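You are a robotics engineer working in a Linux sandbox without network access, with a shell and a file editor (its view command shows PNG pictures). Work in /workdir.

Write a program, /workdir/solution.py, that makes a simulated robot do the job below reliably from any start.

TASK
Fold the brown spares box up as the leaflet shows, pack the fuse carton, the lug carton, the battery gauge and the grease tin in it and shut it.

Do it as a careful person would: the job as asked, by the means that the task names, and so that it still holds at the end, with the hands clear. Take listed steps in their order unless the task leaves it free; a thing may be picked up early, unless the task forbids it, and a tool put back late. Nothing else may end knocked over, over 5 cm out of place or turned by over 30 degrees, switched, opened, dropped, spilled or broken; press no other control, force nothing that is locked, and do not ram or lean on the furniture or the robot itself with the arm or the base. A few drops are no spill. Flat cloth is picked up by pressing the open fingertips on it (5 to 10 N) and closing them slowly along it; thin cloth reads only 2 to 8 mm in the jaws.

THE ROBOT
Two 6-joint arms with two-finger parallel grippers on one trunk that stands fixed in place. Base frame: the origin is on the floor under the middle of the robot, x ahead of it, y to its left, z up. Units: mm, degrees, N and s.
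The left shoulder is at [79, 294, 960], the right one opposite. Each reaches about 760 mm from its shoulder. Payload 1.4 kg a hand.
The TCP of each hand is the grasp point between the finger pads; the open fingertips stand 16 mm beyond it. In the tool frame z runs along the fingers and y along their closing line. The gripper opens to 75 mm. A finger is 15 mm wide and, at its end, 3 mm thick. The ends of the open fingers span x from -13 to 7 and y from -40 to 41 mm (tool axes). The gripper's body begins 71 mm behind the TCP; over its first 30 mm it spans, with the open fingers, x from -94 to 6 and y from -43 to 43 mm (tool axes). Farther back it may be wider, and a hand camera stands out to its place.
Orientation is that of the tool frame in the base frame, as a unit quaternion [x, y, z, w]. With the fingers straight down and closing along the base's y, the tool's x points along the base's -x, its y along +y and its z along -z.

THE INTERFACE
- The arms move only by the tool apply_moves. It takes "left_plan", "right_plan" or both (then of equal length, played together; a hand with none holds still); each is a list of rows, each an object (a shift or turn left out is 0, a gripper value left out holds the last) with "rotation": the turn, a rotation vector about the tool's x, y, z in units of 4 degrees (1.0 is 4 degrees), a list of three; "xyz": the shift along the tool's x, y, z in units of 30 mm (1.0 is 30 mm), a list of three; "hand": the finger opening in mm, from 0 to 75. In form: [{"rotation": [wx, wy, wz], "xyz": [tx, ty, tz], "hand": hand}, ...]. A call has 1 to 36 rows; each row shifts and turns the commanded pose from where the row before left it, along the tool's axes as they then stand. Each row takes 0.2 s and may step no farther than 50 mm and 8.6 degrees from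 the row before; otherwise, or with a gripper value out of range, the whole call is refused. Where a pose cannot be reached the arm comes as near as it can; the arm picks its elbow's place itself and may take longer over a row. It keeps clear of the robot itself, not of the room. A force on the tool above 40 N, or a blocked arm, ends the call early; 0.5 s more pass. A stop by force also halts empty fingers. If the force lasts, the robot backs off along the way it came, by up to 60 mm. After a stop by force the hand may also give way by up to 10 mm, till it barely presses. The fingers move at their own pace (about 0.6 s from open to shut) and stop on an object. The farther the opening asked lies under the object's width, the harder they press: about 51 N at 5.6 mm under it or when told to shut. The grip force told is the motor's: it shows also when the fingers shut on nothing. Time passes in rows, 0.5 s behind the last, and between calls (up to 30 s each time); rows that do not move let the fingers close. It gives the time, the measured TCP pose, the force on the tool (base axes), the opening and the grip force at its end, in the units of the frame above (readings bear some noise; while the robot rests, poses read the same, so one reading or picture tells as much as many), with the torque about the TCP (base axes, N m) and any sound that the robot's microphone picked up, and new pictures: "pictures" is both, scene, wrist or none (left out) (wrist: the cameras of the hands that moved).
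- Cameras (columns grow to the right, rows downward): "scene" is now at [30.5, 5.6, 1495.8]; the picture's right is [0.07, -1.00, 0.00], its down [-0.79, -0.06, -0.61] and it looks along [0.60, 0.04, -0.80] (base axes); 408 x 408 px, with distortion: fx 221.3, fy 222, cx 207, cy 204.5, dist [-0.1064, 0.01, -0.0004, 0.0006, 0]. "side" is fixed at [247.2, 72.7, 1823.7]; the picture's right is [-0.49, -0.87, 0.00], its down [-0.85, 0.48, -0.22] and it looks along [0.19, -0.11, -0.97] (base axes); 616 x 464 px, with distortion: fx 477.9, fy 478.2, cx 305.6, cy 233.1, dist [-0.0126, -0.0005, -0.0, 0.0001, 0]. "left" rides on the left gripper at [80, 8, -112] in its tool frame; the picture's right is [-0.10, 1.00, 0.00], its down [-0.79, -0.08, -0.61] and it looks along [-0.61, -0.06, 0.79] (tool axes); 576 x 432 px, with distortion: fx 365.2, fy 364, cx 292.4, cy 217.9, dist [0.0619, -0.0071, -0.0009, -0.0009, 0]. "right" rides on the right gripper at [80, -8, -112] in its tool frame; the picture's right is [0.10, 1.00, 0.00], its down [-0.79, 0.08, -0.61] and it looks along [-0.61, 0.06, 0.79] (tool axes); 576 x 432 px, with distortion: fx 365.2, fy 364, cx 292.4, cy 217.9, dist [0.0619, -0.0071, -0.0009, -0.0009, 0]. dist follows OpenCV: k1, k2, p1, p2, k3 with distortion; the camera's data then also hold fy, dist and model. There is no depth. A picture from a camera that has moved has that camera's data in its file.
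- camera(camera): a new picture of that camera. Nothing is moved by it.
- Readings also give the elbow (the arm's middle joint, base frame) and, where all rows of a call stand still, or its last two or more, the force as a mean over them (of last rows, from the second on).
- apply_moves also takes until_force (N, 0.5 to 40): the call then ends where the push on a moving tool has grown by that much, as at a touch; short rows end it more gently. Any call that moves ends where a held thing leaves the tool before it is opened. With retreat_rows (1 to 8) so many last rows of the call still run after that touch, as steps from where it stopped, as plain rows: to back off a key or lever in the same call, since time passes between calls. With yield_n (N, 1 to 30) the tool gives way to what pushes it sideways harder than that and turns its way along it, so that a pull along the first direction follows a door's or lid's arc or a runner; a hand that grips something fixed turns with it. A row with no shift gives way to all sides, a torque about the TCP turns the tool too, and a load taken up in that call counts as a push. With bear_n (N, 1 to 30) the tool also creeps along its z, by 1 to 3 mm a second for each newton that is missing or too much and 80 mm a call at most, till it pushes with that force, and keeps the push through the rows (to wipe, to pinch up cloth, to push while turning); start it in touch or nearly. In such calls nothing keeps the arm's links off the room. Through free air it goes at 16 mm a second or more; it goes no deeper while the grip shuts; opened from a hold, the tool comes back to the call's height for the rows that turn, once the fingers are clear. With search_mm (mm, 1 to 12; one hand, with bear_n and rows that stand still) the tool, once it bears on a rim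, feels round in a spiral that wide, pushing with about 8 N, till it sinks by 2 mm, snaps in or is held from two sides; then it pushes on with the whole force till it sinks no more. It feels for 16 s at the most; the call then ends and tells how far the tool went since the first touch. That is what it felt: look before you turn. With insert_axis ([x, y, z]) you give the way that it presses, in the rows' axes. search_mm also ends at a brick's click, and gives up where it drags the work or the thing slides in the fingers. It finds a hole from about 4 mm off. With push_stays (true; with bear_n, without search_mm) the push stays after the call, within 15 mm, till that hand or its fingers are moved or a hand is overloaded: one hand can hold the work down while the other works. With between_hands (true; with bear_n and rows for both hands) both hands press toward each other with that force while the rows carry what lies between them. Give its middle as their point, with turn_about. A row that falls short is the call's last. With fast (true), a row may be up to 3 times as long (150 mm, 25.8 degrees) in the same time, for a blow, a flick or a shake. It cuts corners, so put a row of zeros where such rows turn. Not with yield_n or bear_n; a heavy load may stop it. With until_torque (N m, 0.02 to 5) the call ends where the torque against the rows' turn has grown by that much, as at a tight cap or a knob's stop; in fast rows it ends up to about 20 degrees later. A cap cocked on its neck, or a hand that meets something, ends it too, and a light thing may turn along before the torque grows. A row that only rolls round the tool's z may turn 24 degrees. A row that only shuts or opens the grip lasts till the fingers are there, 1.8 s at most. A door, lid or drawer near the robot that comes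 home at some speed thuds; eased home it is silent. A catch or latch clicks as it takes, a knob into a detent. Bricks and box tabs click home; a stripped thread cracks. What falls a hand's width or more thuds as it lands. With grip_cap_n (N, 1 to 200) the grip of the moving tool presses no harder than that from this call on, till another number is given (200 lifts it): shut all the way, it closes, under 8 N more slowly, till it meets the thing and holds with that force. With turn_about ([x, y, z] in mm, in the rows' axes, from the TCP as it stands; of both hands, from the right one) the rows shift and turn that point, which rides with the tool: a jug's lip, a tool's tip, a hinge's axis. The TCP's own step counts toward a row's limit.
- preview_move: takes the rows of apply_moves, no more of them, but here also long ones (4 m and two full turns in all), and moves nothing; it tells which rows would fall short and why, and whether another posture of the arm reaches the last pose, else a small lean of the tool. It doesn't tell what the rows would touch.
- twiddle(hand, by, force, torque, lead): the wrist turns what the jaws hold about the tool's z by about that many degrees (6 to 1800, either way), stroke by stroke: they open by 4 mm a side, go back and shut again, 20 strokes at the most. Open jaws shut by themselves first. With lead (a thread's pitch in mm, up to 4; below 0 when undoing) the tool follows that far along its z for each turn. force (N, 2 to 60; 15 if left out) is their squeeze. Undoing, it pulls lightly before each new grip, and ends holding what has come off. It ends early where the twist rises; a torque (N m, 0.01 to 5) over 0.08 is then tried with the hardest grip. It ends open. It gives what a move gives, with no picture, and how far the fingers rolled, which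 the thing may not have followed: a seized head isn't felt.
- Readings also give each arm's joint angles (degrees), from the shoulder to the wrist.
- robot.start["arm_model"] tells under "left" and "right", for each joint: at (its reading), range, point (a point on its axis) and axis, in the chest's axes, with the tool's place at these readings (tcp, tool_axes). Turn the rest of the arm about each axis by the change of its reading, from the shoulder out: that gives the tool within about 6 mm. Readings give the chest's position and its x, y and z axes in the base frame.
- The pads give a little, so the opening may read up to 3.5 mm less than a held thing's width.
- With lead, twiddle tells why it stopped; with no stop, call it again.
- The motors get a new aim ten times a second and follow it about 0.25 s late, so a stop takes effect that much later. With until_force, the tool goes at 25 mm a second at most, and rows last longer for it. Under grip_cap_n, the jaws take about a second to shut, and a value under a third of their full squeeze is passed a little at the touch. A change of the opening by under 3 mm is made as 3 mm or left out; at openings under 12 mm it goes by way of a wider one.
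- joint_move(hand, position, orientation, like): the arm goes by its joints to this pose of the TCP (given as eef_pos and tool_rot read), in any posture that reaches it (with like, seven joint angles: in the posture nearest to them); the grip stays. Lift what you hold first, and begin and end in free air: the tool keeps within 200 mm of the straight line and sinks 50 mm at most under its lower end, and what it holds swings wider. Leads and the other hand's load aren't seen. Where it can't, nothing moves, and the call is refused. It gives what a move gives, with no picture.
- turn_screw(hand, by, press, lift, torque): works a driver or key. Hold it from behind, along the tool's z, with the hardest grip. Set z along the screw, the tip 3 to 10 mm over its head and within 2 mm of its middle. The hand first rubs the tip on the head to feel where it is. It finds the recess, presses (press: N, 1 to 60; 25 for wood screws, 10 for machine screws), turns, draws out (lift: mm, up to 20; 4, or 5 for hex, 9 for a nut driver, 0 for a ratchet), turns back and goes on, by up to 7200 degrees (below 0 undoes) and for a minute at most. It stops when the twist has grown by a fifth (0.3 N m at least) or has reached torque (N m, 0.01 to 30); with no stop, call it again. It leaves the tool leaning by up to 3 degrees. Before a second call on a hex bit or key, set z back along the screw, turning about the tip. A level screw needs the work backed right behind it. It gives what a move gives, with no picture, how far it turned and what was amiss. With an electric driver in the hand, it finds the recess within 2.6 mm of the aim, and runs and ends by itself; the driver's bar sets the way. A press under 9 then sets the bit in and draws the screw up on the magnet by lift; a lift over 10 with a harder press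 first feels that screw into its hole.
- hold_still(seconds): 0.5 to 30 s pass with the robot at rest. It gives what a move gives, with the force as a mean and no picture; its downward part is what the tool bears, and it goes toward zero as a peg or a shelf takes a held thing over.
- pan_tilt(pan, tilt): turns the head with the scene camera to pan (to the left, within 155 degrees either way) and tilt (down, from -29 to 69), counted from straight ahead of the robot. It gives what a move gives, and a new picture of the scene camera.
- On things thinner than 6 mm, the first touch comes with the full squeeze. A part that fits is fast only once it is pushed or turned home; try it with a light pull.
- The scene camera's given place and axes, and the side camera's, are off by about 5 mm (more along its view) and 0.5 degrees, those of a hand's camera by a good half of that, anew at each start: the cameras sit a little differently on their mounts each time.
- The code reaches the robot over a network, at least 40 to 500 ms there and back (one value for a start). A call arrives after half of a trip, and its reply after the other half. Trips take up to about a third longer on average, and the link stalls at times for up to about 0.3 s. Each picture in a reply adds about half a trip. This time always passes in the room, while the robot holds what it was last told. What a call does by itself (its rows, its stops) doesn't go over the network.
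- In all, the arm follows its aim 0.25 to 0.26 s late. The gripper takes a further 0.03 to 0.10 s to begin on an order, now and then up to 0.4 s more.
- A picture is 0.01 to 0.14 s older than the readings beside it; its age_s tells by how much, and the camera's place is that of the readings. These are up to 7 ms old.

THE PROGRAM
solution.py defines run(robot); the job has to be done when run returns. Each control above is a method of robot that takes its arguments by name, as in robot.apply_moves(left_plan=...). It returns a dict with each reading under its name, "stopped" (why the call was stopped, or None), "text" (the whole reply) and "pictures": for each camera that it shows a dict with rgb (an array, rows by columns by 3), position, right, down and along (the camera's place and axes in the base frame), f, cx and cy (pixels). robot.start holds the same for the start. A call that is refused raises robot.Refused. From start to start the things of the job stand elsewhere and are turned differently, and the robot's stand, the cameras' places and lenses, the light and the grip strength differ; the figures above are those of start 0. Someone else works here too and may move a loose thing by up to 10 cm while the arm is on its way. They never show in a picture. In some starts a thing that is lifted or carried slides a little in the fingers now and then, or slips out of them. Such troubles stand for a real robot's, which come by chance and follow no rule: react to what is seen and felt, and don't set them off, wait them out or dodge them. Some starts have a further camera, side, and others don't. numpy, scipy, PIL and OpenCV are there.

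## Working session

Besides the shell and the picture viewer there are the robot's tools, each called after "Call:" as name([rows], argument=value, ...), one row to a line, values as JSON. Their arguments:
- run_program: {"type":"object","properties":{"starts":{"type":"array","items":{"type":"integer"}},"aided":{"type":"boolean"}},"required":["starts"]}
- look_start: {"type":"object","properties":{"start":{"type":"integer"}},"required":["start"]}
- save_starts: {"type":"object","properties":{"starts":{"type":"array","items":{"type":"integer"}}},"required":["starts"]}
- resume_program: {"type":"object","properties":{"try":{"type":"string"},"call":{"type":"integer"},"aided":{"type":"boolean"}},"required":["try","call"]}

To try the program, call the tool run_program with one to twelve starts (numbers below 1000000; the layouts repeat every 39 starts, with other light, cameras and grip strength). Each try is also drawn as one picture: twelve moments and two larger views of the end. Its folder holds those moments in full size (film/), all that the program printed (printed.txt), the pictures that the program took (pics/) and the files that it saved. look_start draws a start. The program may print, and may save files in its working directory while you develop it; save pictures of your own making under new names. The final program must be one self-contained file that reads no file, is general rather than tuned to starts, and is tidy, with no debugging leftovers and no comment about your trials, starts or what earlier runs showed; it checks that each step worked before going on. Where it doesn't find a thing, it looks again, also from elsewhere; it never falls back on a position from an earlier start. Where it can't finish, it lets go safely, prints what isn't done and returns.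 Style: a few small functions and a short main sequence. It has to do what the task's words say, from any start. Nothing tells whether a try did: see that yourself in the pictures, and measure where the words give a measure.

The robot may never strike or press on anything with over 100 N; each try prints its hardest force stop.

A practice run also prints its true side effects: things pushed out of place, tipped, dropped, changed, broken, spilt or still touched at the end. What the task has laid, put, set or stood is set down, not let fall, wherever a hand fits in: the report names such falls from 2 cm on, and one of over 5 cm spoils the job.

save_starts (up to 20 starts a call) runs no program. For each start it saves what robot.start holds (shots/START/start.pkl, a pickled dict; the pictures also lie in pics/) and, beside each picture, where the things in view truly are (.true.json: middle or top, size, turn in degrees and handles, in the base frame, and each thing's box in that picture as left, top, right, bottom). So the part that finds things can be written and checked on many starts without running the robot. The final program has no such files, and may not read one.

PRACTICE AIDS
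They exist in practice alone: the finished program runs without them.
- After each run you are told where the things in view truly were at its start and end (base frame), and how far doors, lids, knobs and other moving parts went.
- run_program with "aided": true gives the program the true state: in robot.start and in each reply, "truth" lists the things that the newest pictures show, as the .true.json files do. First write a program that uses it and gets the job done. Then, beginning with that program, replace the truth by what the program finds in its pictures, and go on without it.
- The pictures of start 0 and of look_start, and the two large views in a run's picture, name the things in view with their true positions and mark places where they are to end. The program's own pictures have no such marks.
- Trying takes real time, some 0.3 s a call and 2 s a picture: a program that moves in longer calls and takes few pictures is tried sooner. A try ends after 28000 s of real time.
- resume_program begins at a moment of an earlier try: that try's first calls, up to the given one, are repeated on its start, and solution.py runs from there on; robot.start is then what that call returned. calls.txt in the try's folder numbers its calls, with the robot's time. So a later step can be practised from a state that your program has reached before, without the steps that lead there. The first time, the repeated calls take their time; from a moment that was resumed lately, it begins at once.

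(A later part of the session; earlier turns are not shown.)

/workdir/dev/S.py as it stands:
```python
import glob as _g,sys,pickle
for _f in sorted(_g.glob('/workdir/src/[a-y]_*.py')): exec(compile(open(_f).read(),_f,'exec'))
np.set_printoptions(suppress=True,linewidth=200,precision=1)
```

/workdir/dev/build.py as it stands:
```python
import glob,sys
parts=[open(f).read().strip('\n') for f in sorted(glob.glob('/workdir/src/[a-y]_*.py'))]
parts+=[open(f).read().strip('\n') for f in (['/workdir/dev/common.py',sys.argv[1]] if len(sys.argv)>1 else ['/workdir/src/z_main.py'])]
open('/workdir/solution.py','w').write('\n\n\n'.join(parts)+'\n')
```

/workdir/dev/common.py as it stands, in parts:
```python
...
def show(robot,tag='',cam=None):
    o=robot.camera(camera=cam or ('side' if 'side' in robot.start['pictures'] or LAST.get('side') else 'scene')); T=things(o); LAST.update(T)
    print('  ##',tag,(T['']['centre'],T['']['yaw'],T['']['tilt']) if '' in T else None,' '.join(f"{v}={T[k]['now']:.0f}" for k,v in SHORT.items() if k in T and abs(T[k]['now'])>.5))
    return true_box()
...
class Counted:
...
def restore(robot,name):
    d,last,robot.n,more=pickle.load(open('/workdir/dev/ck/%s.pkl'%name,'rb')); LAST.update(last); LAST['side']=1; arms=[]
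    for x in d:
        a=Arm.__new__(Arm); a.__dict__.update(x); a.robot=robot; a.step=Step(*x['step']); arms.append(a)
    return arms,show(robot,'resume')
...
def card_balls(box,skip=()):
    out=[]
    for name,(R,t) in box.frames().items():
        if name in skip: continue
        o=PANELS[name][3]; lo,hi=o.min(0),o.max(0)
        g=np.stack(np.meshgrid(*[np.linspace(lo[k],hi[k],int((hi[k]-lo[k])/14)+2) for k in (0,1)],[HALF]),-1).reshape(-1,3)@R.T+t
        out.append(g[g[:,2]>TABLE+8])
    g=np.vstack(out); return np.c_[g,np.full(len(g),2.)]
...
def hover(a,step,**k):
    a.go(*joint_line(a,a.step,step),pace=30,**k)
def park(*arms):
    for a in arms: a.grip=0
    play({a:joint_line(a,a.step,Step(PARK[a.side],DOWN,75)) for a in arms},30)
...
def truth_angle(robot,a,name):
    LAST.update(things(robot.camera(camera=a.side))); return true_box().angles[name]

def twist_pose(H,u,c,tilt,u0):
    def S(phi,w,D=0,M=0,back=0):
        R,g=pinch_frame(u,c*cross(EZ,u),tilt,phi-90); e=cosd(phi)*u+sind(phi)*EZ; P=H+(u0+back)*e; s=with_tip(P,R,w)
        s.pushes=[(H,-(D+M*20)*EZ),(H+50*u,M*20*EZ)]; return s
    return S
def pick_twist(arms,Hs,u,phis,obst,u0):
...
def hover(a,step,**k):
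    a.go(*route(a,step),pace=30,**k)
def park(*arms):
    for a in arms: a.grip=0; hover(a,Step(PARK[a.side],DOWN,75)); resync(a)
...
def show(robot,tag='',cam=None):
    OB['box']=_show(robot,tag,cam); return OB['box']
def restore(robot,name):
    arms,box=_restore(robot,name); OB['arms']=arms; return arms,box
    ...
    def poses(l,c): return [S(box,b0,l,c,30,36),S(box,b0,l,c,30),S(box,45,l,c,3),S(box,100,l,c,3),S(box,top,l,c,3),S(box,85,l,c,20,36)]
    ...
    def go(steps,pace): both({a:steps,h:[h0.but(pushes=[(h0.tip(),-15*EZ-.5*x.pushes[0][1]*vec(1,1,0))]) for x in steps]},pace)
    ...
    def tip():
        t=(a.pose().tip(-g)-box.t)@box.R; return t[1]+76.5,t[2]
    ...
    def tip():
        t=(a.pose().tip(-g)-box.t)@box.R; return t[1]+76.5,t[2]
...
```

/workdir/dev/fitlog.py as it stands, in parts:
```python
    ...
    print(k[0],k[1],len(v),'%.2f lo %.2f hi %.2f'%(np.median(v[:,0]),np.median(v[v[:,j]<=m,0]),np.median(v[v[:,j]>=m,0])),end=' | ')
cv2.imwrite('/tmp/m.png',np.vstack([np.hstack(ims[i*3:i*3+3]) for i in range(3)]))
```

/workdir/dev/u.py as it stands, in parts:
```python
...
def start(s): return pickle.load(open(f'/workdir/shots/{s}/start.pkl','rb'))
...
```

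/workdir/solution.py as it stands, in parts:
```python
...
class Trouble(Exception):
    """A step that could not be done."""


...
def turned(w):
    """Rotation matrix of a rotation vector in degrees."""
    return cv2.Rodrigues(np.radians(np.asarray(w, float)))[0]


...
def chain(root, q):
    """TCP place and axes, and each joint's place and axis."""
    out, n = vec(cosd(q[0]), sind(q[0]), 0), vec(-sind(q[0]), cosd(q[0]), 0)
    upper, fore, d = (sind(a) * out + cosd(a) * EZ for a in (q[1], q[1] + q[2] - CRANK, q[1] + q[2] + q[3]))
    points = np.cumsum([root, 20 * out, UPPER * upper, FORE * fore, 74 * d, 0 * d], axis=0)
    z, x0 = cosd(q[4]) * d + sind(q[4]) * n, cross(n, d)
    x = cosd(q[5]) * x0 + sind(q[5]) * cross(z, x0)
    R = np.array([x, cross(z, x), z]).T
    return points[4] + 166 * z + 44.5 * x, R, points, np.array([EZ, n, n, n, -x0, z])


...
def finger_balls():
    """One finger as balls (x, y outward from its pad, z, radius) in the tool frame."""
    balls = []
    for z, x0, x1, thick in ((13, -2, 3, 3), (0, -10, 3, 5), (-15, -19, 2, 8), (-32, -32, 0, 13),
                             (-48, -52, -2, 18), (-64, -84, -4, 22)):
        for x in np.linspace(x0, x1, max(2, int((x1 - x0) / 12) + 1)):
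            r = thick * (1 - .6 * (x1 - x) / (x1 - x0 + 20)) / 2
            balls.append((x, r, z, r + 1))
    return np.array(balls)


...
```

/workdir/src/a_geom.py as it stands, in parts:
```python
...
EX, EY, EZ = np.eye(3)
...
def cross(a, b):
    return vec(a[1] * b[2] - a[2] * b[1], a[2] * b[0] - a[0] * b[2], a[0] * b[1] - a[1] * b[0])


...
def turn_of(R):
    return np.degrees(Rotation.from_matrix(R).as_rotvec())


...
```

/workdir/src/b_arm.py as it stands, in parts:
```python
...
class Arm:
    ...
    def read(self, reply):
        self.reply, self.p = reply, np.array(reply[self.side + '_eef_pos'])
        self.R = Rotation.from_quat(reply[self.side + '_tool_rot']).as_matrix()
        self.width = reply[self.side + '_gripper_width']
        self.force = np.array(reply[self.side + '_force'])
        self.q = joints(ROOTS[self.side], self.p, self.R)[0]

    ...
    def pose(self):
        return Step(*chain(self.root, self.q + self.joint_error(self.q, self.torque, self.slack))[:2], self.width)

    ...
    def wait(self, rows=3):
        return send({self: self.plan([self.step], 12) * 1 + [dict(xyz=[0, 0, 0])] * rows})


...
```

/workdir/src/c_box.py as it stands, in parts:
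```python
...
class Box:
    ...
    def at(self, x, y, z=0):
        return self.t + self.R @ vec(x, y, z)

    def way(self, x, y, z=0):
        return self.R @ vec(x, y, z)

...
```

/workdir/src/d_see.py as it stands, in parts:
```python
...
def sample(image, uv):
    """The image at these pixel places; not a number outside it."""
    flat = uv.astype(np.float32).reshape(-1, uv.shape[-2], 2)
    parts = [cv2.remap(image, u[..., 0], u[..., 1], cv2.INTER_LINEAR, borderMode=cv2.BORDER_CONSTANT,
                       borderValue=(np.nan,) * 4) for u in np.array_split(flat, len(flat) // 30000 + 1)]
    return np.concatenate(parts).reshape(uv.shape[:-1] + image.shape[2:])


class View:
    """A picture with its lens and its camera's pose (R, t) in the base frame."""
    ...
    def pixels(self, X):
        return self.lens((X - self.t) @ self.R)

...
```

Call:
resume_program(try="038_start1", call=326, aided=true)

```text
start 1: the program ran to its end; ended at 765 s after 41 calls; force stops 0; side effects: spares front is still touched; spares inner is still touched; picture: runs/040_start1/film.png
truly, at the start (base frame, mm): brown spares box middle [319.0, 90.0, 741.0], turned 176.0 degrees; fuse carton middle [310.0, 347.0, 749.0], turned -131.0 degrees; brown spares box inside top [319.0, 88.0, 743.0], turned 176.0 degrees; lug carton middle [359.0, 444.0, 750.0], turned -39.0 degrees; battery gauge middle [385.0, -407.0, 750.0], turned -174.0 degrees; grease tin middle [508.0, -290.0, 749.0], turned -113.0 degrees; brown spares box lid middle [305.0, -106.0, 741.0], turned to 0.0 degrees (shut 90.0, open 0.0); brown spares box lid flap middle [298.0, -196.0, 741.0], turned to 0.0 degrees (shut 90.0, open 0.0); brown spares box left lid wing middle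 [414.0, -117.0, 741.0], turned to 0.0 degrees (shut 90.0, open 0.0); brown spares box back wall middle [311.0, -10.0, 741.0], turned to -0.0 degrees (shut 90.0, open 0.0); brown spares box right lid wing middle [194.0, -101.0, 741.0], turned to 0.0 degrees (shut 90.0, open 0.0); brown spares box front wall middle [326.0, 191.0, 741.0], turned to -0.0 degrees (shut 90.0, open 0.0); brown spares box wall top middle [328.0, 218.0, 741.0], turned to -0.0 degrees (shut 90.0, open 0.0); brown spares box right front ear middle [206.0, 201.0, 741.0], turned to -0.0 degrees (shut 90.0, open 0.0); brown spares box inner wall middle [330.0, 245.0, 741.0], turned to 0.0 degrees (shut 90.0, open 0.0); brown spares box left back ear middle [432.0, -18.0, 741.0], turned to 0.0 degrees (shut 90.0, open 0.0)
truly, at the end (base frame, mm): brown spares box middle [405.0, -10.0, 741.0], turned 178.0 degrees; fuse carton middle [310.0, 347.0, 749.0], turned -131.0 degrees; brown spares box inside top [405.0, -12.0, 743.0], turned 178.0 degrees; lug carton middle [359.0, 444.0, 750.0], turned -39.0 degrees; battery gauge middle [385.0, -407.0, 750.0], turned -174.0 degrees; grease tin middle [508.0, -293.0, 749.0], turned -112.0 degrees; brown spares box inner wall middle [407.0, 41.0, 790.0], turned to 96.6 degrees (shut 90.0, open 0.0); brown spares box wall top middle [408.0, 65.0, 793.0], turned to 8.2 degrees (shut 90.0, open 0.0); brown spares box left front ear middle [478.0, 51.0, 768.0], turned to 107.9 degrees (shut 90.0, open 0.0); brown spares box front wall middle [408.0, 66.0, 766.0], turned to 91.4 degrees (shut 90.0, open 0.0); brown spares box left side middle [503.0, -14.0, 766.0], turned to 85.3 degrees (shut 90.0, open 0.0); brown spares box right back ear middle [330.0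, -85.0, 767.0], turned to 80.6 degrees (shut 90.0, open 0.0); brown spares box back wall middle [400.0, -111.0, 742.0], turned to 0.1 degrees (shut 90.0, open 0.0); brown spares box left back ear middle [476.0, -99.0, 767.0], turned to 61.4 degrees (shut 90.0, open 0.0); brown spares box right side middle [307.0, -6.0, 766.0], turned to 87.5 degrees (shut 90.0, open 0.0); brown spares box lid middle [396.0, -206.0, 742.0], turned to -0.1 degrees (shut 90.0, open 0.0)
truly, parts that move: brown spares box lid turns from 90 (shut) to 0 (open) degrees: 0 at the start, -0.1 to 0 on the way, -0.1 at the end; brown spares box lid flap turns from 90 (shut) to 0 (open) degrees: 0 at the start, 0 to 0.4 on the way, 0.4 at the end; brown spares box left lid wing turns from 90 (shut) to 0 (open) degrees: 0 at the start, 0 to 0.4 on the way, 0.4 at the end; brown spares box back wall turns from 90 (shut) to 0 (open) degrees: -0 at the start, -0 to 0.1 on the way, 0.1 at the end; brown spares box right lid wing turns from 90 (shut) to 0 (open) degrees: 0 at the start, 0 to 0.5 on the way, 0.4 at the end; brown spares box front wall turns from 90 (shut) to 0 (open) degrees: -0 at the start, -0.1 to 94.8 on the way, 91.4 at the end; brown spares box wall top turns from 90 (shut) to 0 (open) degrees: -0 at the start, -0 to 14.5 on the way, 8.2 at the end; brown spares box right front ear turns from 90 (shut) to 0 (open) degrees: -0 at the start, -0 to 87.4 on the way, 87.4 at the end
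```

```bash
/workdir/dev/p 200 | sed 's/(\[.*, 0)//'
```

```text
  ## resume  iw=18 rfe=81 rbe=81
-26.059865339197035 left (1, 15, -40) (1, 25, np.int64(70))
23.5 (0, 45)
  ## held  rfe=81 lfe=61 lbe=61 rs=83 ls=82
  inner tip 24.1 76.6 w 55.3 g 0 F [ 2.5 -1.   4.5]   ##   iw=59 wt=11 fw=80 lfe=86 lbe=61 rs=81 ls=70
  inner tip 29.6 70.8 w 43.7 g 1 F [-0.6  1.6  7.6]   ##   iw=64 wt=11 fw=84 lfe=94 lbe=61 rs=81 ls=72
  inner tip 37.8 64.3 w 47.1 g 1 F [1.9 0.5 7.8]   ##   iw=68 wt=11 fw=92 lfe=106 lbe=61 rs=81 ls=74
  inner tip 41.6 59.5 w 47.1 g 2 F [ 0.5  1.  13.1]   ##   iw=73 wt=12 fw=95 lfe=112 lbe=61 rs=80 ls=77
  inner tip 41.0 56.7 w 46.9 g 1 F [-0.   1.  15.6]   ##   iw=76 wt=13 fw=94 lfe=112 lbe=61 rs=80 ls=79
  inner tip 42.0 55.6 w 46.9 g 2 F [ 2.5 -1.2 17.1]   ##   iw=77 wt=13 fw=94 lfe=112 lbe=61 rs=80 ls=80
  inner tip 41.9 55.0 w 46.9 g 1 F [ 2.1 -1.  17.7]   ##   iw=78 wt=14 fw=94 lfe=112 lbe=61 rs=80 ls=80
  inner tip 41.5 54.8 w 46.9 g 2 F [ 1.6 -0.7 17.5]   ##   iw=79 wt=14 fw=94 lfe=112 lbe=61 rs=81 ls=81
  inner tip 41.4 54.2 w 46.9 g 1 F [ 0.8 -1.1 18.1]   ##   iw=79 wt=14 fw=94 lfe=112 lbe=61 rs=81 ls=81
  inner tip 41.3 53.5 w 46.9 g 1 F [ 1.2 -0.7 16.8]   ##   iw=80 wt=14 fw=93 lfe=112 lbe=61 rs=82 ls=82
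  inner tip 41.2 52.9 w 46.9 g 1 F [ 0.9  0.1 17.5]   ##   iw=81 wt=14 fw=93 lfe=112 lbe=61 rs=83 ls=82
  inner tip 40.8 52.6 w 46.9 g 1 F [ 2.2 -0.6 17.1]   ##   iw=82 wt=14 fw=93 lfe=112 lbe=61 rs=83 ls=82
shut l tip [-42.2 -58.2  46.7] err [-2.2 15.3 30.7] [ 3.9  0.  -0.1] F [ 3.7 -3.2 18.8] w 38.1/0.0 g 9.6 
  ##   iw=91 wt=10 fw=92 lfe=110 lbe=61 rs=85 ls=84
  ##   iw=92 wt=10 fw=92 lfe=109 lbe=61 rs=86 ls=85
   route right 49 -28 need -33
   !! 365 None right hand out of reach, approached as far as the arm can: row 1 (row 1: the arm would meet the other arm; short by 7.0 mm and 2.0 degrees)
   !! 366 None right hand out of reach, approached as far as the arm can: row 1 (row 1: the arm would meet the other arm; short by 4.0 mm and 4.0 degrees)
CHECKPOINT pinched 040_start1 366
   !! 367 None right hand out of reach, approached as far as the arm can: row 1 (row 1: the arm would meet the other arm; short by 3.0 mm and 2.0 degrees)
Traceback (most recent call last):
  File "solution.py", line 713, in run
    try: trial(Counted(robot))
         ~~~~~^^^^^^^^^^^^^^^^
  File "solution.py", line 1155, in trial
    box=roll_front(robot,arms,box); save('front',arms)
  File "solution.py", line 1147, in roll_front
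    h.go(Pr(box,*k2,F,52),pace=4); say(h,box,'press%d'%F); show(robot)
    ~~~~^^^^^^^^^^^^^^^^^^^^^^^^^
  File "solution.py", line 263, in go
    return play({self: steps}, pace, **options)
  File "solution.py", line 287, in play
    return send({arm: arm.plan(steps, pace) for arm, steps in paths.items()}, **options)
  File "solution.py", line 275, in send
    reply = robot.apply_moves(pictures='none', grip_cap_n=max(a.grip for a in plans) or 200, **rows, **options)
  File "solution.py", line 700, in g
    if o.get('stopped') or (k!='preview_move' and 'out of reach' in o.get('text','')) or 'leant' in o.get('text',''): print('   !!',s.n,o.get('stopped'),extra(o,200)); s.bad=getattr(s,'bad',0)+1; asse
                                                                                                                                                                                                        
AssertionError
```

```bash
cd /workdir/dev; cat > t13.py <<'E'
def retwist(robot,arms,box,s,top,M,secs):
    name=('side',s); U=(s,0); Hbs=[(s*96.5,y) for y in (0,30,-30)]; obst=[(card_balls(box,[name,('front ear',s),('back ear',s)]),-8)]
    a,k,c,t=pick_twist(arms,[box.at(*h,1.5) for h in Hbs],box.way(*U),((80,50),(120,3),(top,3)),obst,17); Hb=Hbs[k]
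    S=twist_pose(box.at(*Hb,1.5),box.way(*U),c,t,17); hover(a,S(85,60,back=60)); u=box.way(*U)
    a.go(S(85,40,back=40),S(85,40)); a.grip=200; a.go(S(85,3,D=4),S(90,3,D=6),pace=6); a.wait()
    for phi,m in ((105,.1),(120,.15),(135,.2),(148,.3),(top,M)):
        a.go(S(phi,3,D=8,M=m),pace=8); print('  twist',phi,m,truth_angle(robot,a,name),'e%.1f'%(turn_of(a.pose().R@a.step.R.T)@cross(u,EZ)),a.width,(a.pose().tip()-a.step.tip())@box.R)
    if secs: robot.hold_still(seconds=secs); print('  held',truth_angle(robot,a,name))
    a.go(S(92,3,D=3),pace=12); a.grip=0; a.go(S(92,40)); print('  rest',truth_angle(robot,a,name)); a.go(S(90,40,back=70)); robot.hold_still(seconds=20); print('  later',truth_angle(robot,a,name)); park(a)
    return show(robot,'end')
def trial(robot):
    arms,box=restore(robot,'side2')
    box=retwist(robot,arms,box,1,150,.4,0)
    box=retwist(robot,arms,box,1,150,.4,25)
    box=retwist(robot,arms,box,-1,156,1.2,0)
E
python3 build.py t13.py
```

```text
(no output)
```

Call:
resume_program(try="024_start1", call=187, aided=true)

```text
start 1: the program ran to its end; ended at 544 s after 69 calls; force stops 1, the hardest at 40 N; side effects: none; picture: runs/041_start1/film.png
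truly, at the start (base frame, mm): brown spares box middle [319.0, 90.0, 741.0], turned 176.0 degrees; fuse carton middle [310.0, 347.0, 749.0], turned -131.0 degrees; brown spares box inside top [319.0, 88.0, 743.0], turned 176.0 degrees; lug carton middle [359.0, 444.0, 750.0], turned -39.0 degrees; battery gauge middle [385.0, -407.0, 750.0], turned -174.0 degrees; grease tin middle [508.0, -290.0, 749.0], turned -113.0 degrees; brown spares box lid middle [305.0, -106.0, 741.0], turned to 0.0 degrees (shut 90.0, open 0.0); brown spares box lid flap middle [298.0, -196.0, 741.0], turned to 0.0 degrees (shut 90.0, open 0.0); brown spares box left lid wing middle [414.0, -117.0, 741.0], turned to 0.0 degrees (shut 90.0, open 0.0); brown spares box back wall middle [311.0, -10.0, 741.0], turned to -0.0 degrees (shut 90.0, open 0.0); brown spares box right lid wing middle [194.0, -101.0, 741.0], turned to 0.0 degrees (shut 90.0, open 0.0); brown spares box front wall middle [326.0, 191.0, 741.0], turned to -0.0 degrees (shut 90.0, open 0.0); brown spares box wall top middle [328.0, 218.0, 741.0], turned to -0.0 degrees (shut 90.0, open 0.0); brown spares box right front ear middle [206.0, 201.0, 741.0], turned to -0.0 degrees (shut 90.0, open 0.0); brown spares box inner wall middle [330.0, 245.0, 741.0], turned to 0.0 degrees (shut 90.0, open 0.0); brown spares box left back ear middle [432.0, -18.0, 741.0], turned to 0.0 degrees (shut 90.0, open 0.0)
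truly, at the end (base frame, mm): brown spares box middle [342.0, 63.0, 742.0], turned 138.0 degrees; fuse carton middle [310.0, 347.0, 749.0], turned -131.0 degrees; brown spares box inside top [341.0, 62.0, 743.0], turned 138.0 degrees; lug carton middle [359.0, 444.0, 750.0], turned -39.0 degrees; battery gauge middle [385.0, -407.0, 750.0], turned -174.0 degrees; grease tin middle [508.0, -290.0, 749.0], turned -113.0 degrees; brown spares box right front ear middle [332.0, 209.0, 765.0], turned to -15.6 degrees (shut 90.0, open 0.0); brown spares box left lid wing middle [290.0, -159.0, 742.0], turned to 0.2 degrees (shut 90.0, open 0.0); brown spares box right side middle [270.0, 129.0, 766.0], turned to 87.9 degrees (shut 90.0, open 0.0); brown spares box inner wall middle [446.0, 178.0, 742.0], turned to 0.0 degrees (shut 90.0, open 0.0); brown spares box wall top middle [428.0, 158.0, 742.0], turned to -0.1 degrees (shut 90.0, open 0.0); brown spares box front wall middle [410.0, 138.0, 742.0], turned to 0.3 degrees (shut 90.0, open 0.0); brown spares box lid flap middle [149.0, -150.0, 742.0], turned to 0.2 degrees (shut 90.0, open 0.0); brown spares box left back ear middle [355.0, -81.0, 765.0], turned to -20.6 degrees (shut 90.0, open 0.0); brown spares box lid middle [211.0, -82.0, 742.0], turned to -0.0 degrees (shut 90.0, open 0.0); brown spares box right back ear middle [198.0, 60.0, 765.0], turned to -15.7 degrees (shut 90.0, open 0.0)
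truly, parts that move: brown spares box lid turns from 90 (shut) to 0 (open) degrees: 0 at the start, -0.2 to 0.1 on the way, -0 at the end; brown spares box lid flap turns from 90 (shut) to 0 (open) degrees: 0 at the start, 0 to 0.2 on the way, 0.2 at the end; brown spares box left lid wing turns from 90 (shut) to 0 (open) degrees: 0 at the start, 0 to 0.2 on the way, 0.2 at the end; brown spares box back wall turns from 90 (shut) to 0 (open) degrees: -0 at the start, -0.7 to 0.3 on the way, -0 at the end; brown spares box right lid wing turns from 90 (shut) to 0 (open) degrees: 0 at the start, -0.3 to 0.3 on the way, -0.1 at the end; brown spares box front wall turns from 90 (shut) to 0 (open) degrees: -0 at the start, -0.1 to 0.5 on the way, 0.3 at the end; brown spares box wall top turns from 90 (shut) to 0 (open) degrees: -0 at the start, -0.1 to -0 on the way, -0.1 at the end; brown spares box right front ear turns from 90 (shut) to 0 (open) degrees: -0 at the start, -35.7 to 0.2 on the way, -15.6 at the end
```

```bash
/workdir/dev/p 200 | sed 's/(\[.*, 0)//'
```

```text
  ## resume  rfe=-14 rbe=-14 lbe=-15 rs=85
twist -1.3 right (2, 1, 15)
  twist 105 0.1 104.0 e-0.5 2.0 [-0.8  6.1 -6.6]
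  twist 120 0.15 119.5 e-0.2 2.0 [-1.2  6.1 -6.1]
  twist 135 0.2 134.8 e-0.1 2.0 [-0.1  6.  -5.1]
  twist 148 0.3 146.3 e-0.8 2.2 [ 1.4  4.9 -3.7]
  twist 150 0.4 148.6 e-0.4 2.0 [ 1.4  4.7 -3.6]
  rest 86.3
  later 86.3
  ## end  rfe=-16 rbe=-16 lbe=-15 rs=86
twist 2.0 right (2, 1, 15)
  twist 105 0.1 104.5 e-0.1 2.0 [-0.9  5.3 -3.7]
  twist 120 0.15 119.6 e-0.2 2.0 [-1.4  5.2 -3.1]
  twist 135 0.2 135.0 e0.1 2.0 [-0.7  5.5 -2.9]
  twist 148 0.3 146.6 e-0.7 2.0 [-0.2  3.4 -1.9]
  twist 150 0.4 148.5 e-0.6 2.0 [ 0.1  2.8 -1.7]
  held 149.0
  rest 88.3
  later 88.3
  ## end  rfe=-16 rbe=-16 lbe=-14 rs=88
twist 7.2 right (0, -1, 15)
  twist 105 0.1 104.9 e-0.5 2.0 [ 2.3  4.8 -2.9]
  twist 120 0.15 119.8 e-0.8 2.0 [ 2.7  5.  -2.3]
  twist 135 0.2 135.0 e-0.7 2.0 [ 3.   4.7 -2.1]
  twist 148 0.3 146.3 e-1.5 2.0 [ 3.1  4.5 -1.1]
  twist 156 1.2 152.9 e-1.0 2.6 [2.5 3.7 0.4]
  rest 88.7
  later 88.7
  ## end  rfe=-16 rbe=-16 lbe=-21 rs=88
```

```bash
cd /workdir/dev
cat > v1.py <<'E'
exec(open('S.py').read()); import u
ims=[]
for s in map(int,sys.argv[1:]):
    v=View(u.start(s)['pictures']['scene']); xs,ys=np.arange(1100,50,-2.5),np.arange(800,-800,-2.5)
    G=np.stack([*np.meshgrid(ys,xs)[::-1],np.full((len(xs),len(ys)),740.)],-1)
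    im=np.nan_to_num(sample(v.rgb,v.pixels(G))).astype(np.uint8)[...,::-1].copy(); cv2.putText(im,str(s),(5,20),0,.7,(0,255,255),2); ims.append(im)
cv2.imwrite('/tmp/m.png',np.vstack([np.hstack(ims[i:i+3]) for i in range(0,len(ims),3)]))
E
python3 v1.py 1 3 8 16 17 20 26 28 38
```

```text
(no output)
```

View /tmp/m.png

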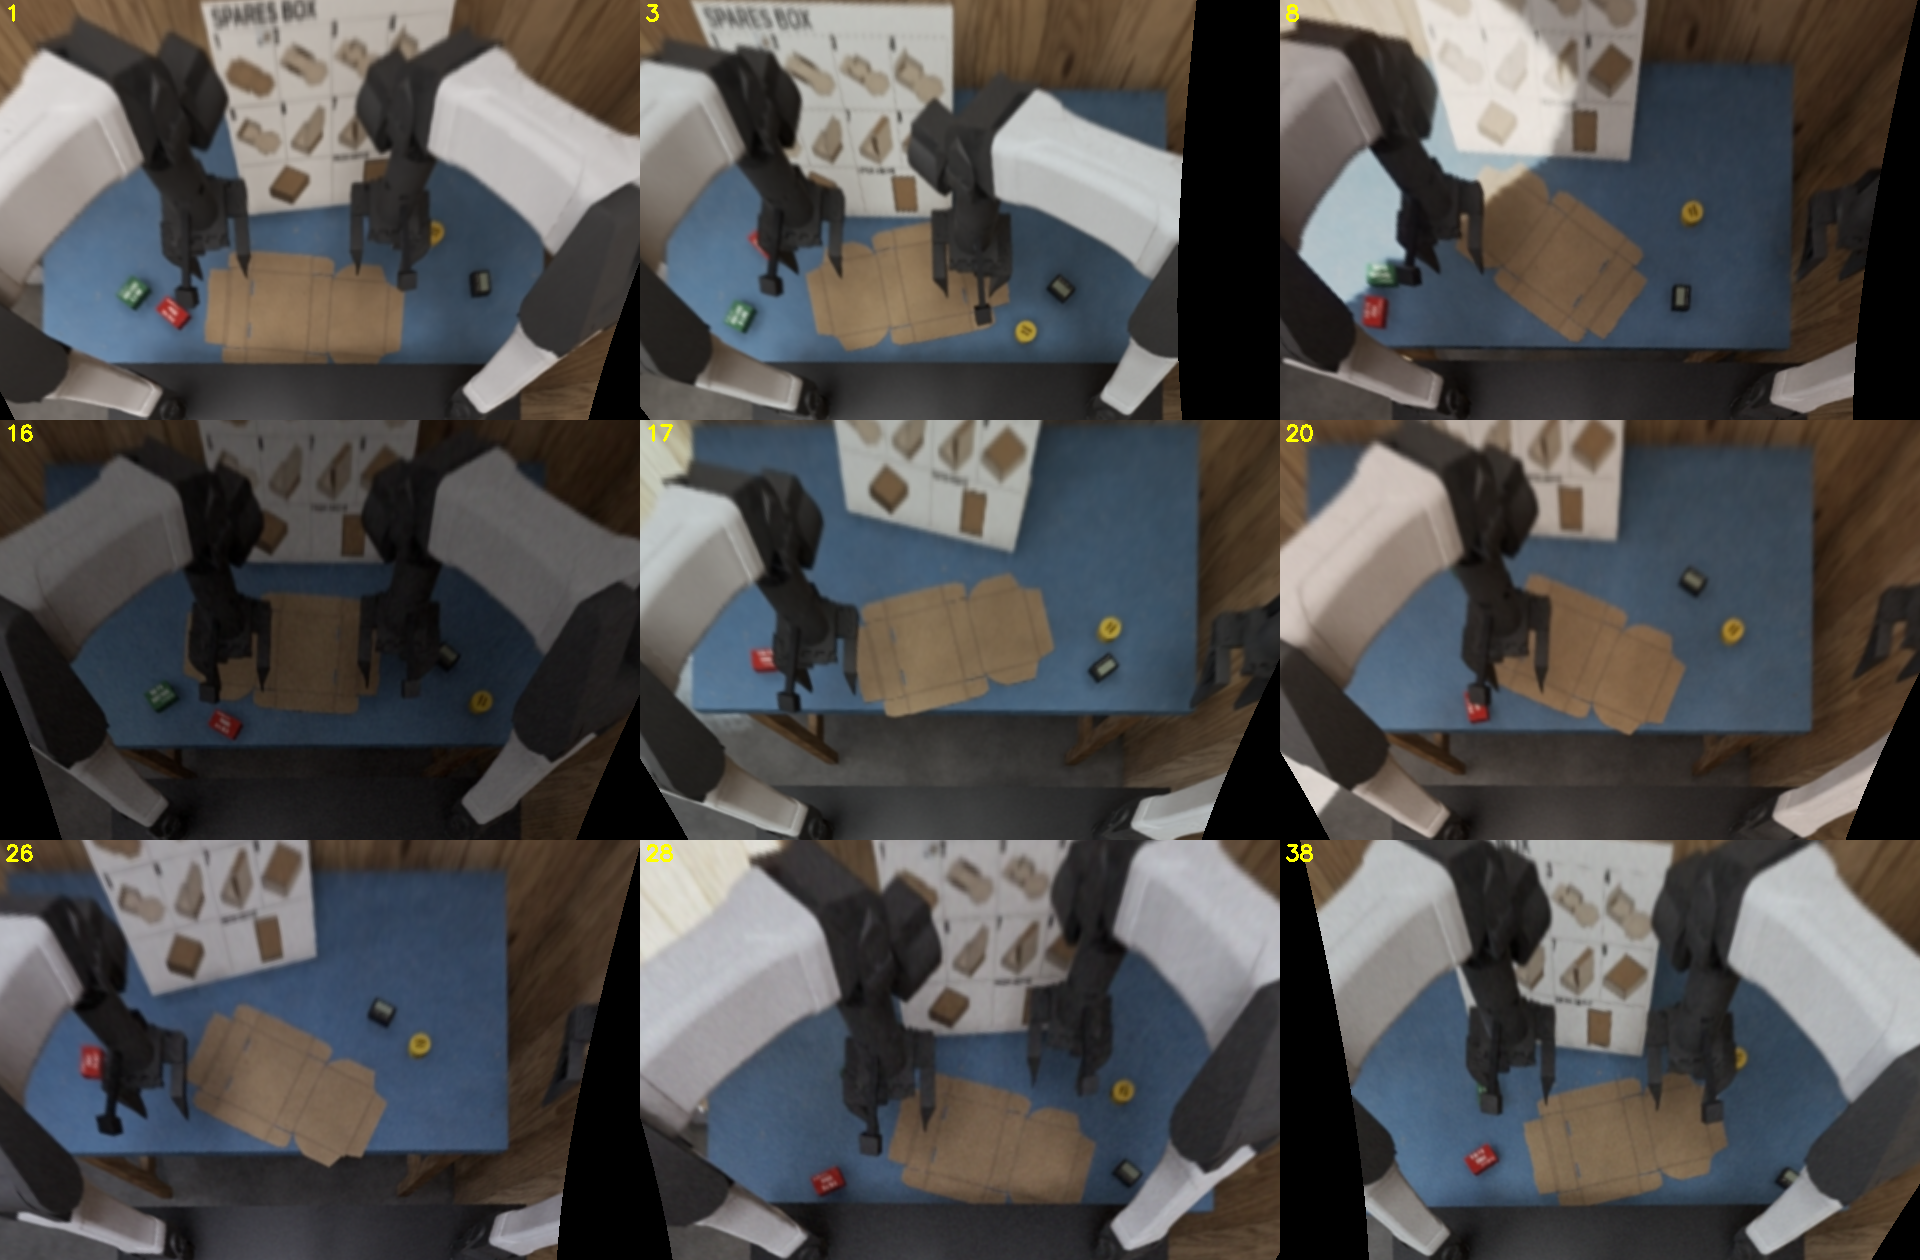

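```bash
cd /workdir; mkdir -p old; cp -r src old/src4; cp dev/common.py old/common4.py
cat > src/a_geom.py <<'E'
import itertools

import cv2
import numpy as np
from scipy.optimize import least_squares
from scipy.spatial.transform import Rotation

# ---------------------------------------------------------------- geometry

TABLE = 740.0
EX, EY, EZ = np.eye(3)
ZERO = np.zeros(3)
DOWN = np.diag([-1.0, 1.0, -1.0])


class Trouble(Exception):
    """A step that could not be done."""


def vec(*v):
    return np.array(v, float)


def norm(v):
    return np.sqrt((v * v).sum(-1))


def unit(v):
    return v / (norm(v)[..., None] + 1e-12)


def dot(a, b):
    return (a * b).sum(-1)


def cross(a, b):
    return a[..., (1, 2, 0)] * b[..., (2, 0, 1)] - a[..., (2, 0, 1)] * b[..., (1, 2, 0)]


def apply(R, v):
    return dot(R, np.asarray(v)[..., None, :])


def least(*values):
    return np.min(np.broadcast_arrays(*values), axis=0)


def sind(a):
    return np.sin(np.radians(a))


def cosd(a):
    return np.cos(np.radians(a))


def wrap(angle):
    return (angle + 180) % 360 - 180


def turned(w):
    """Rotation matrix of a rotation vector in degrees."""
    w = np.radians(np.asarray(w, float))
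    if w.ndim == 1:
        return cv2.Rodrigues(w)[0]
    return Rotation.from_rotvec(w.reshape(-1, 3)).as_matrix().reshape(w.shape + (3,))


def turn_of(R):
    return np.degrees(Rotation.from_matrix(R).as_rotvec())


def frame(z, x):
    z = unit(np.asarray(z, float))
    x = unit(x - np.dot(x, z) * z)
    return np.c_[x, cross(z, x), z]


# ---------------------------------------------------------------- arm model
# Joints: yaw, shoulder, elbow, wrist pitch, wrist yaw, roll (degrees, alike for both arms).
# These functions also take whole arrays of poses.

UPPER, FORE, CRANK = 263.9, 252.2, 13.8
LOWEST, HIGHEST = vec(-110, -60, 22, -88, -88, -118), vec(110, 118, 172, 88, 88, 118)
STIFFNESS = np.radians(vec(80, 80, 80, 10, 10, 10))
FRICTION = vec(.25, .83, .58, .43, .47, .4)
MASSES = np.triu(np.tile(vec(0, 1.47, .98, .47, .4, .65), (6, 1)))


def chain(root, q):
    """TCP place and axes, and each joint's place and axis."""
    yaw, lift, elbow, pitch, swing, roll = (q[..., i, None] for i in range(6))
    out, n = cosd(yaw) * EX + sind(yaw) * EY, cosd(yaw) * EY - sind(yaw) * EX
    upper, fore, d = (sind(a) * out + cosd(a) * EZ for a in (lift, lift + elbow - CRANK, lift + elbow + pitch))
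    points = root + np.stack([0 * d, 20 * out, UPPER * upper, FORE * fore, 74 * d, 0 * d], -2).cumsum(-2)
    z, x0 = cosd(swing) * d + sind(swing) * n, cross(n, d)
    x = cosd(roll) * x0 + sind(roll) * cross(z, x0)
    return (points[..., 4, :] + 166 * z + 44.5 * x, np.stack([x, cross(z, x), z], -1), points,
            np.stack([EZ + 0 * n, n, n, n, -x0, z], -2))


def joints(root, p, R):
    """Joint angles for a TCP pose; out of reach, the elbow's angle goes on below its limit."""
    x, z = R[..., 0], R[..., 2]
    w = p - 44.5 * x - 166 * z - root
    out = unit(w * (1, 1, 0))
    n = cross(EZ, out)
    d = unit(z - dot(z, n)[..., None] * n)
    r, h, x0 = dot(w - 74 * d, out) - 20, w[..., 2] - 74 * d[..., 2], cross(n, d)
    bend = (r * r + h * h - UPPER ** 2 - FORE ** 2) / (2 * UPPER * FORE)
    elbow = np.arccos(np.clip(bend, -1, 1)) - np.clip(bend - 1, 0, 1)
    lift = np.arctan2(r, h) - np.arctan2(FORE * np.sin(elbow), UPPER + FORE * np.cos(elbow))
    pitch = np.arctan2(dot(d, out), d[..., 2]) % (2 * np.pi)
    q = [np.arctan2(out[..., 1], out[..., 0]), lift, elbow, pitch - lift - elbow,
         np.arcsin(np.clip(dot(z, n), -1, 1)), np.arctan2(dot(x, cross(z, x0)), dot(x, x0))]
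    return np.degrees(np.stack(q, -1)) + vec(0, 0, CRANK, -CRANK, 0, 0)


def joint_margin(q):
    return (np.minimum(q - LOWEST, HIGHEST - q) * vec(1, 1, .6, 1, 1, 1)).min(-1)


def weight_torque(links):
    _, R, P, axes = links
    centres = np.concatenate([P[..., :1, :], (P[..., 1:4, :] + P[..., 2:5, :]) / 2,
                              P[..., 4:, :] + vec(10, 75)[:, None] * R[..., None, :, 2]], -2)
    return -9.81e-3 * cross(MASSES @ centres - MASSES.sum(1)[:, None] * P, axes)[..., 2] * -1


def finger_balls():
    """One finger as balls (x, y outward from its pad, z, radius) in the tool frame."""
    balls = []
    for z, x0, x1, thick in ((13, -2, 3, 3), (0, -10, 3, 5), (-15, -19, 2, 8), (-32, -32, 0, 13),
                             (-48, -52, -2, 18), (-64, -84, -4, 22)):
        for x in np.linspace(x0, x1, max(2, int((x1 - x0) / 12) + 1)):
            r = thick * (1 - .6 * (x1 - x) / (x1 - x0 + 20)) / 2
            balls.append((x, r, z, r + 1))
    return np.array(balls)


FINGERS = np.vstack([finger_balls(), finger_balls() * vec(1, -1, 1, 1)])
PALM = np.array([(x, y, -82, 15) for x in (-82, -57, -32, -7) for y in (-32, 0, 32)]
                + [(-44.5, 0, z, 31) for z in (-110, -135, -160)]
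                + [(80, 0, -112, 22), (50, 0, -114, 9), (25, 0, -115, 9), (0, 0, -116, 9), (-85, 0, -112, 20)])
HAND = np.vstack([FINGERS, PALM])
HAND_OUTLINE = np.array([(3, 2, 13, 3), (3, -2, 13, 3), (-82, 32, -82, 15), (-82, -32, -82, 15), (-7, 32, -82, 15),
                         (-7, -32, -82, 15), (80, 0, -112, 22)])


def with_radii(centres, radii):
    return np.concatenate([centres, np.broadcast_to(radii, centres.shape[:-1])[..., None]], -1)


def hand_balls(p, R, opening, hand=HAND):
    spread = (np.sign(hand[:, 1]) * (hand[:, 2] > -70))[:, None] * EY * np.asarray(opening)[..., None, None] / 2
    return with_radii(p[..., None, :] + (hand[:, :3] + spread) @ np.swapaxes(R, -1, -2), hand[:, 3])


def arm_balls(links, opening, hand=HAND):
    """The hand, wrist and forearm as balls (x, y, z, radius)."""
    p, R, P, axes = links
    elbow, pitch, swing, m = P[..., 2, :], P[..., 3, :], P[..., 4, :], axes[..., 4, :]
    rest = [swing, swing + 40 * m, swing + 55 * m, pitch + 35 * m + (swing - pitch) / 3]
    rest += [pitch + (elbow - pitch) * t for t in ((0, .2, .4, .6, .8, 1) if hand is HAND else (0,))]
    radii = ([33, 33, 32, 28] + [38] * 6)[:len(rest)]
    return np.concatenate([hand_balls(p, R, opening, hand), with_radii(np.stack(rest, -2), radii)], -2)


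def gap(balls, others):
    """How far each set of balls keeps from one other set."""
    a, b = balls[..., :3], others.reshape(-1, 4)
    far = np.sqrt(np.abs(dot(a, a)[..., None] + dot(b[:, :3], b[:, :3]) - 2 * a @ b[:, :3].T))
    return ((far - b[:, 3]).min(-1, initial=999) - balls[..., 3]).min(-1)


def trunk_gap(balls):
    ahead, over = np.maximum(balls[..., 0] - 160, 0), np.maximum(abs(balls[..., 2] - 875) - 25, 0)
    return (np.hypot(ahead, over) - balls[..., 3]).min(-1)
E
python3 - <<'E'
import numpy as np
N={};O={}
exec(open('/workdir/src/a_geom.py').read(),N); exec(open('/workdir/old/src4/a_geom.py').read(),O)
q=np.array([20,30,80,60,10,40.]); r=np.array([60,300,960.])
print(N['weight_torque'](N['chain'](r,q)),O['weight_torque'](q))
p,R=N['chain'](r,q)[:2]; print(N['joints'](r,p,R), abs(N['arm_balls'](N['chain'](r,q),40)-O['arm_balls'](r,q,40)).max())
E
```

```text
[ 0.00000000e+00  9.38177615e+00  5.19429672e+00  2.50478598e-01
 -8.84938644e-02 -8.05955302e-17] [-0.00000000e+00  9.38177615e+00  5.19429672e+00  2.50478598e-01
 -8.84938644e-02 -3.48521212e-17]
[20. 30. 80. 60. 10. 40.] 0.3282692510040306
```

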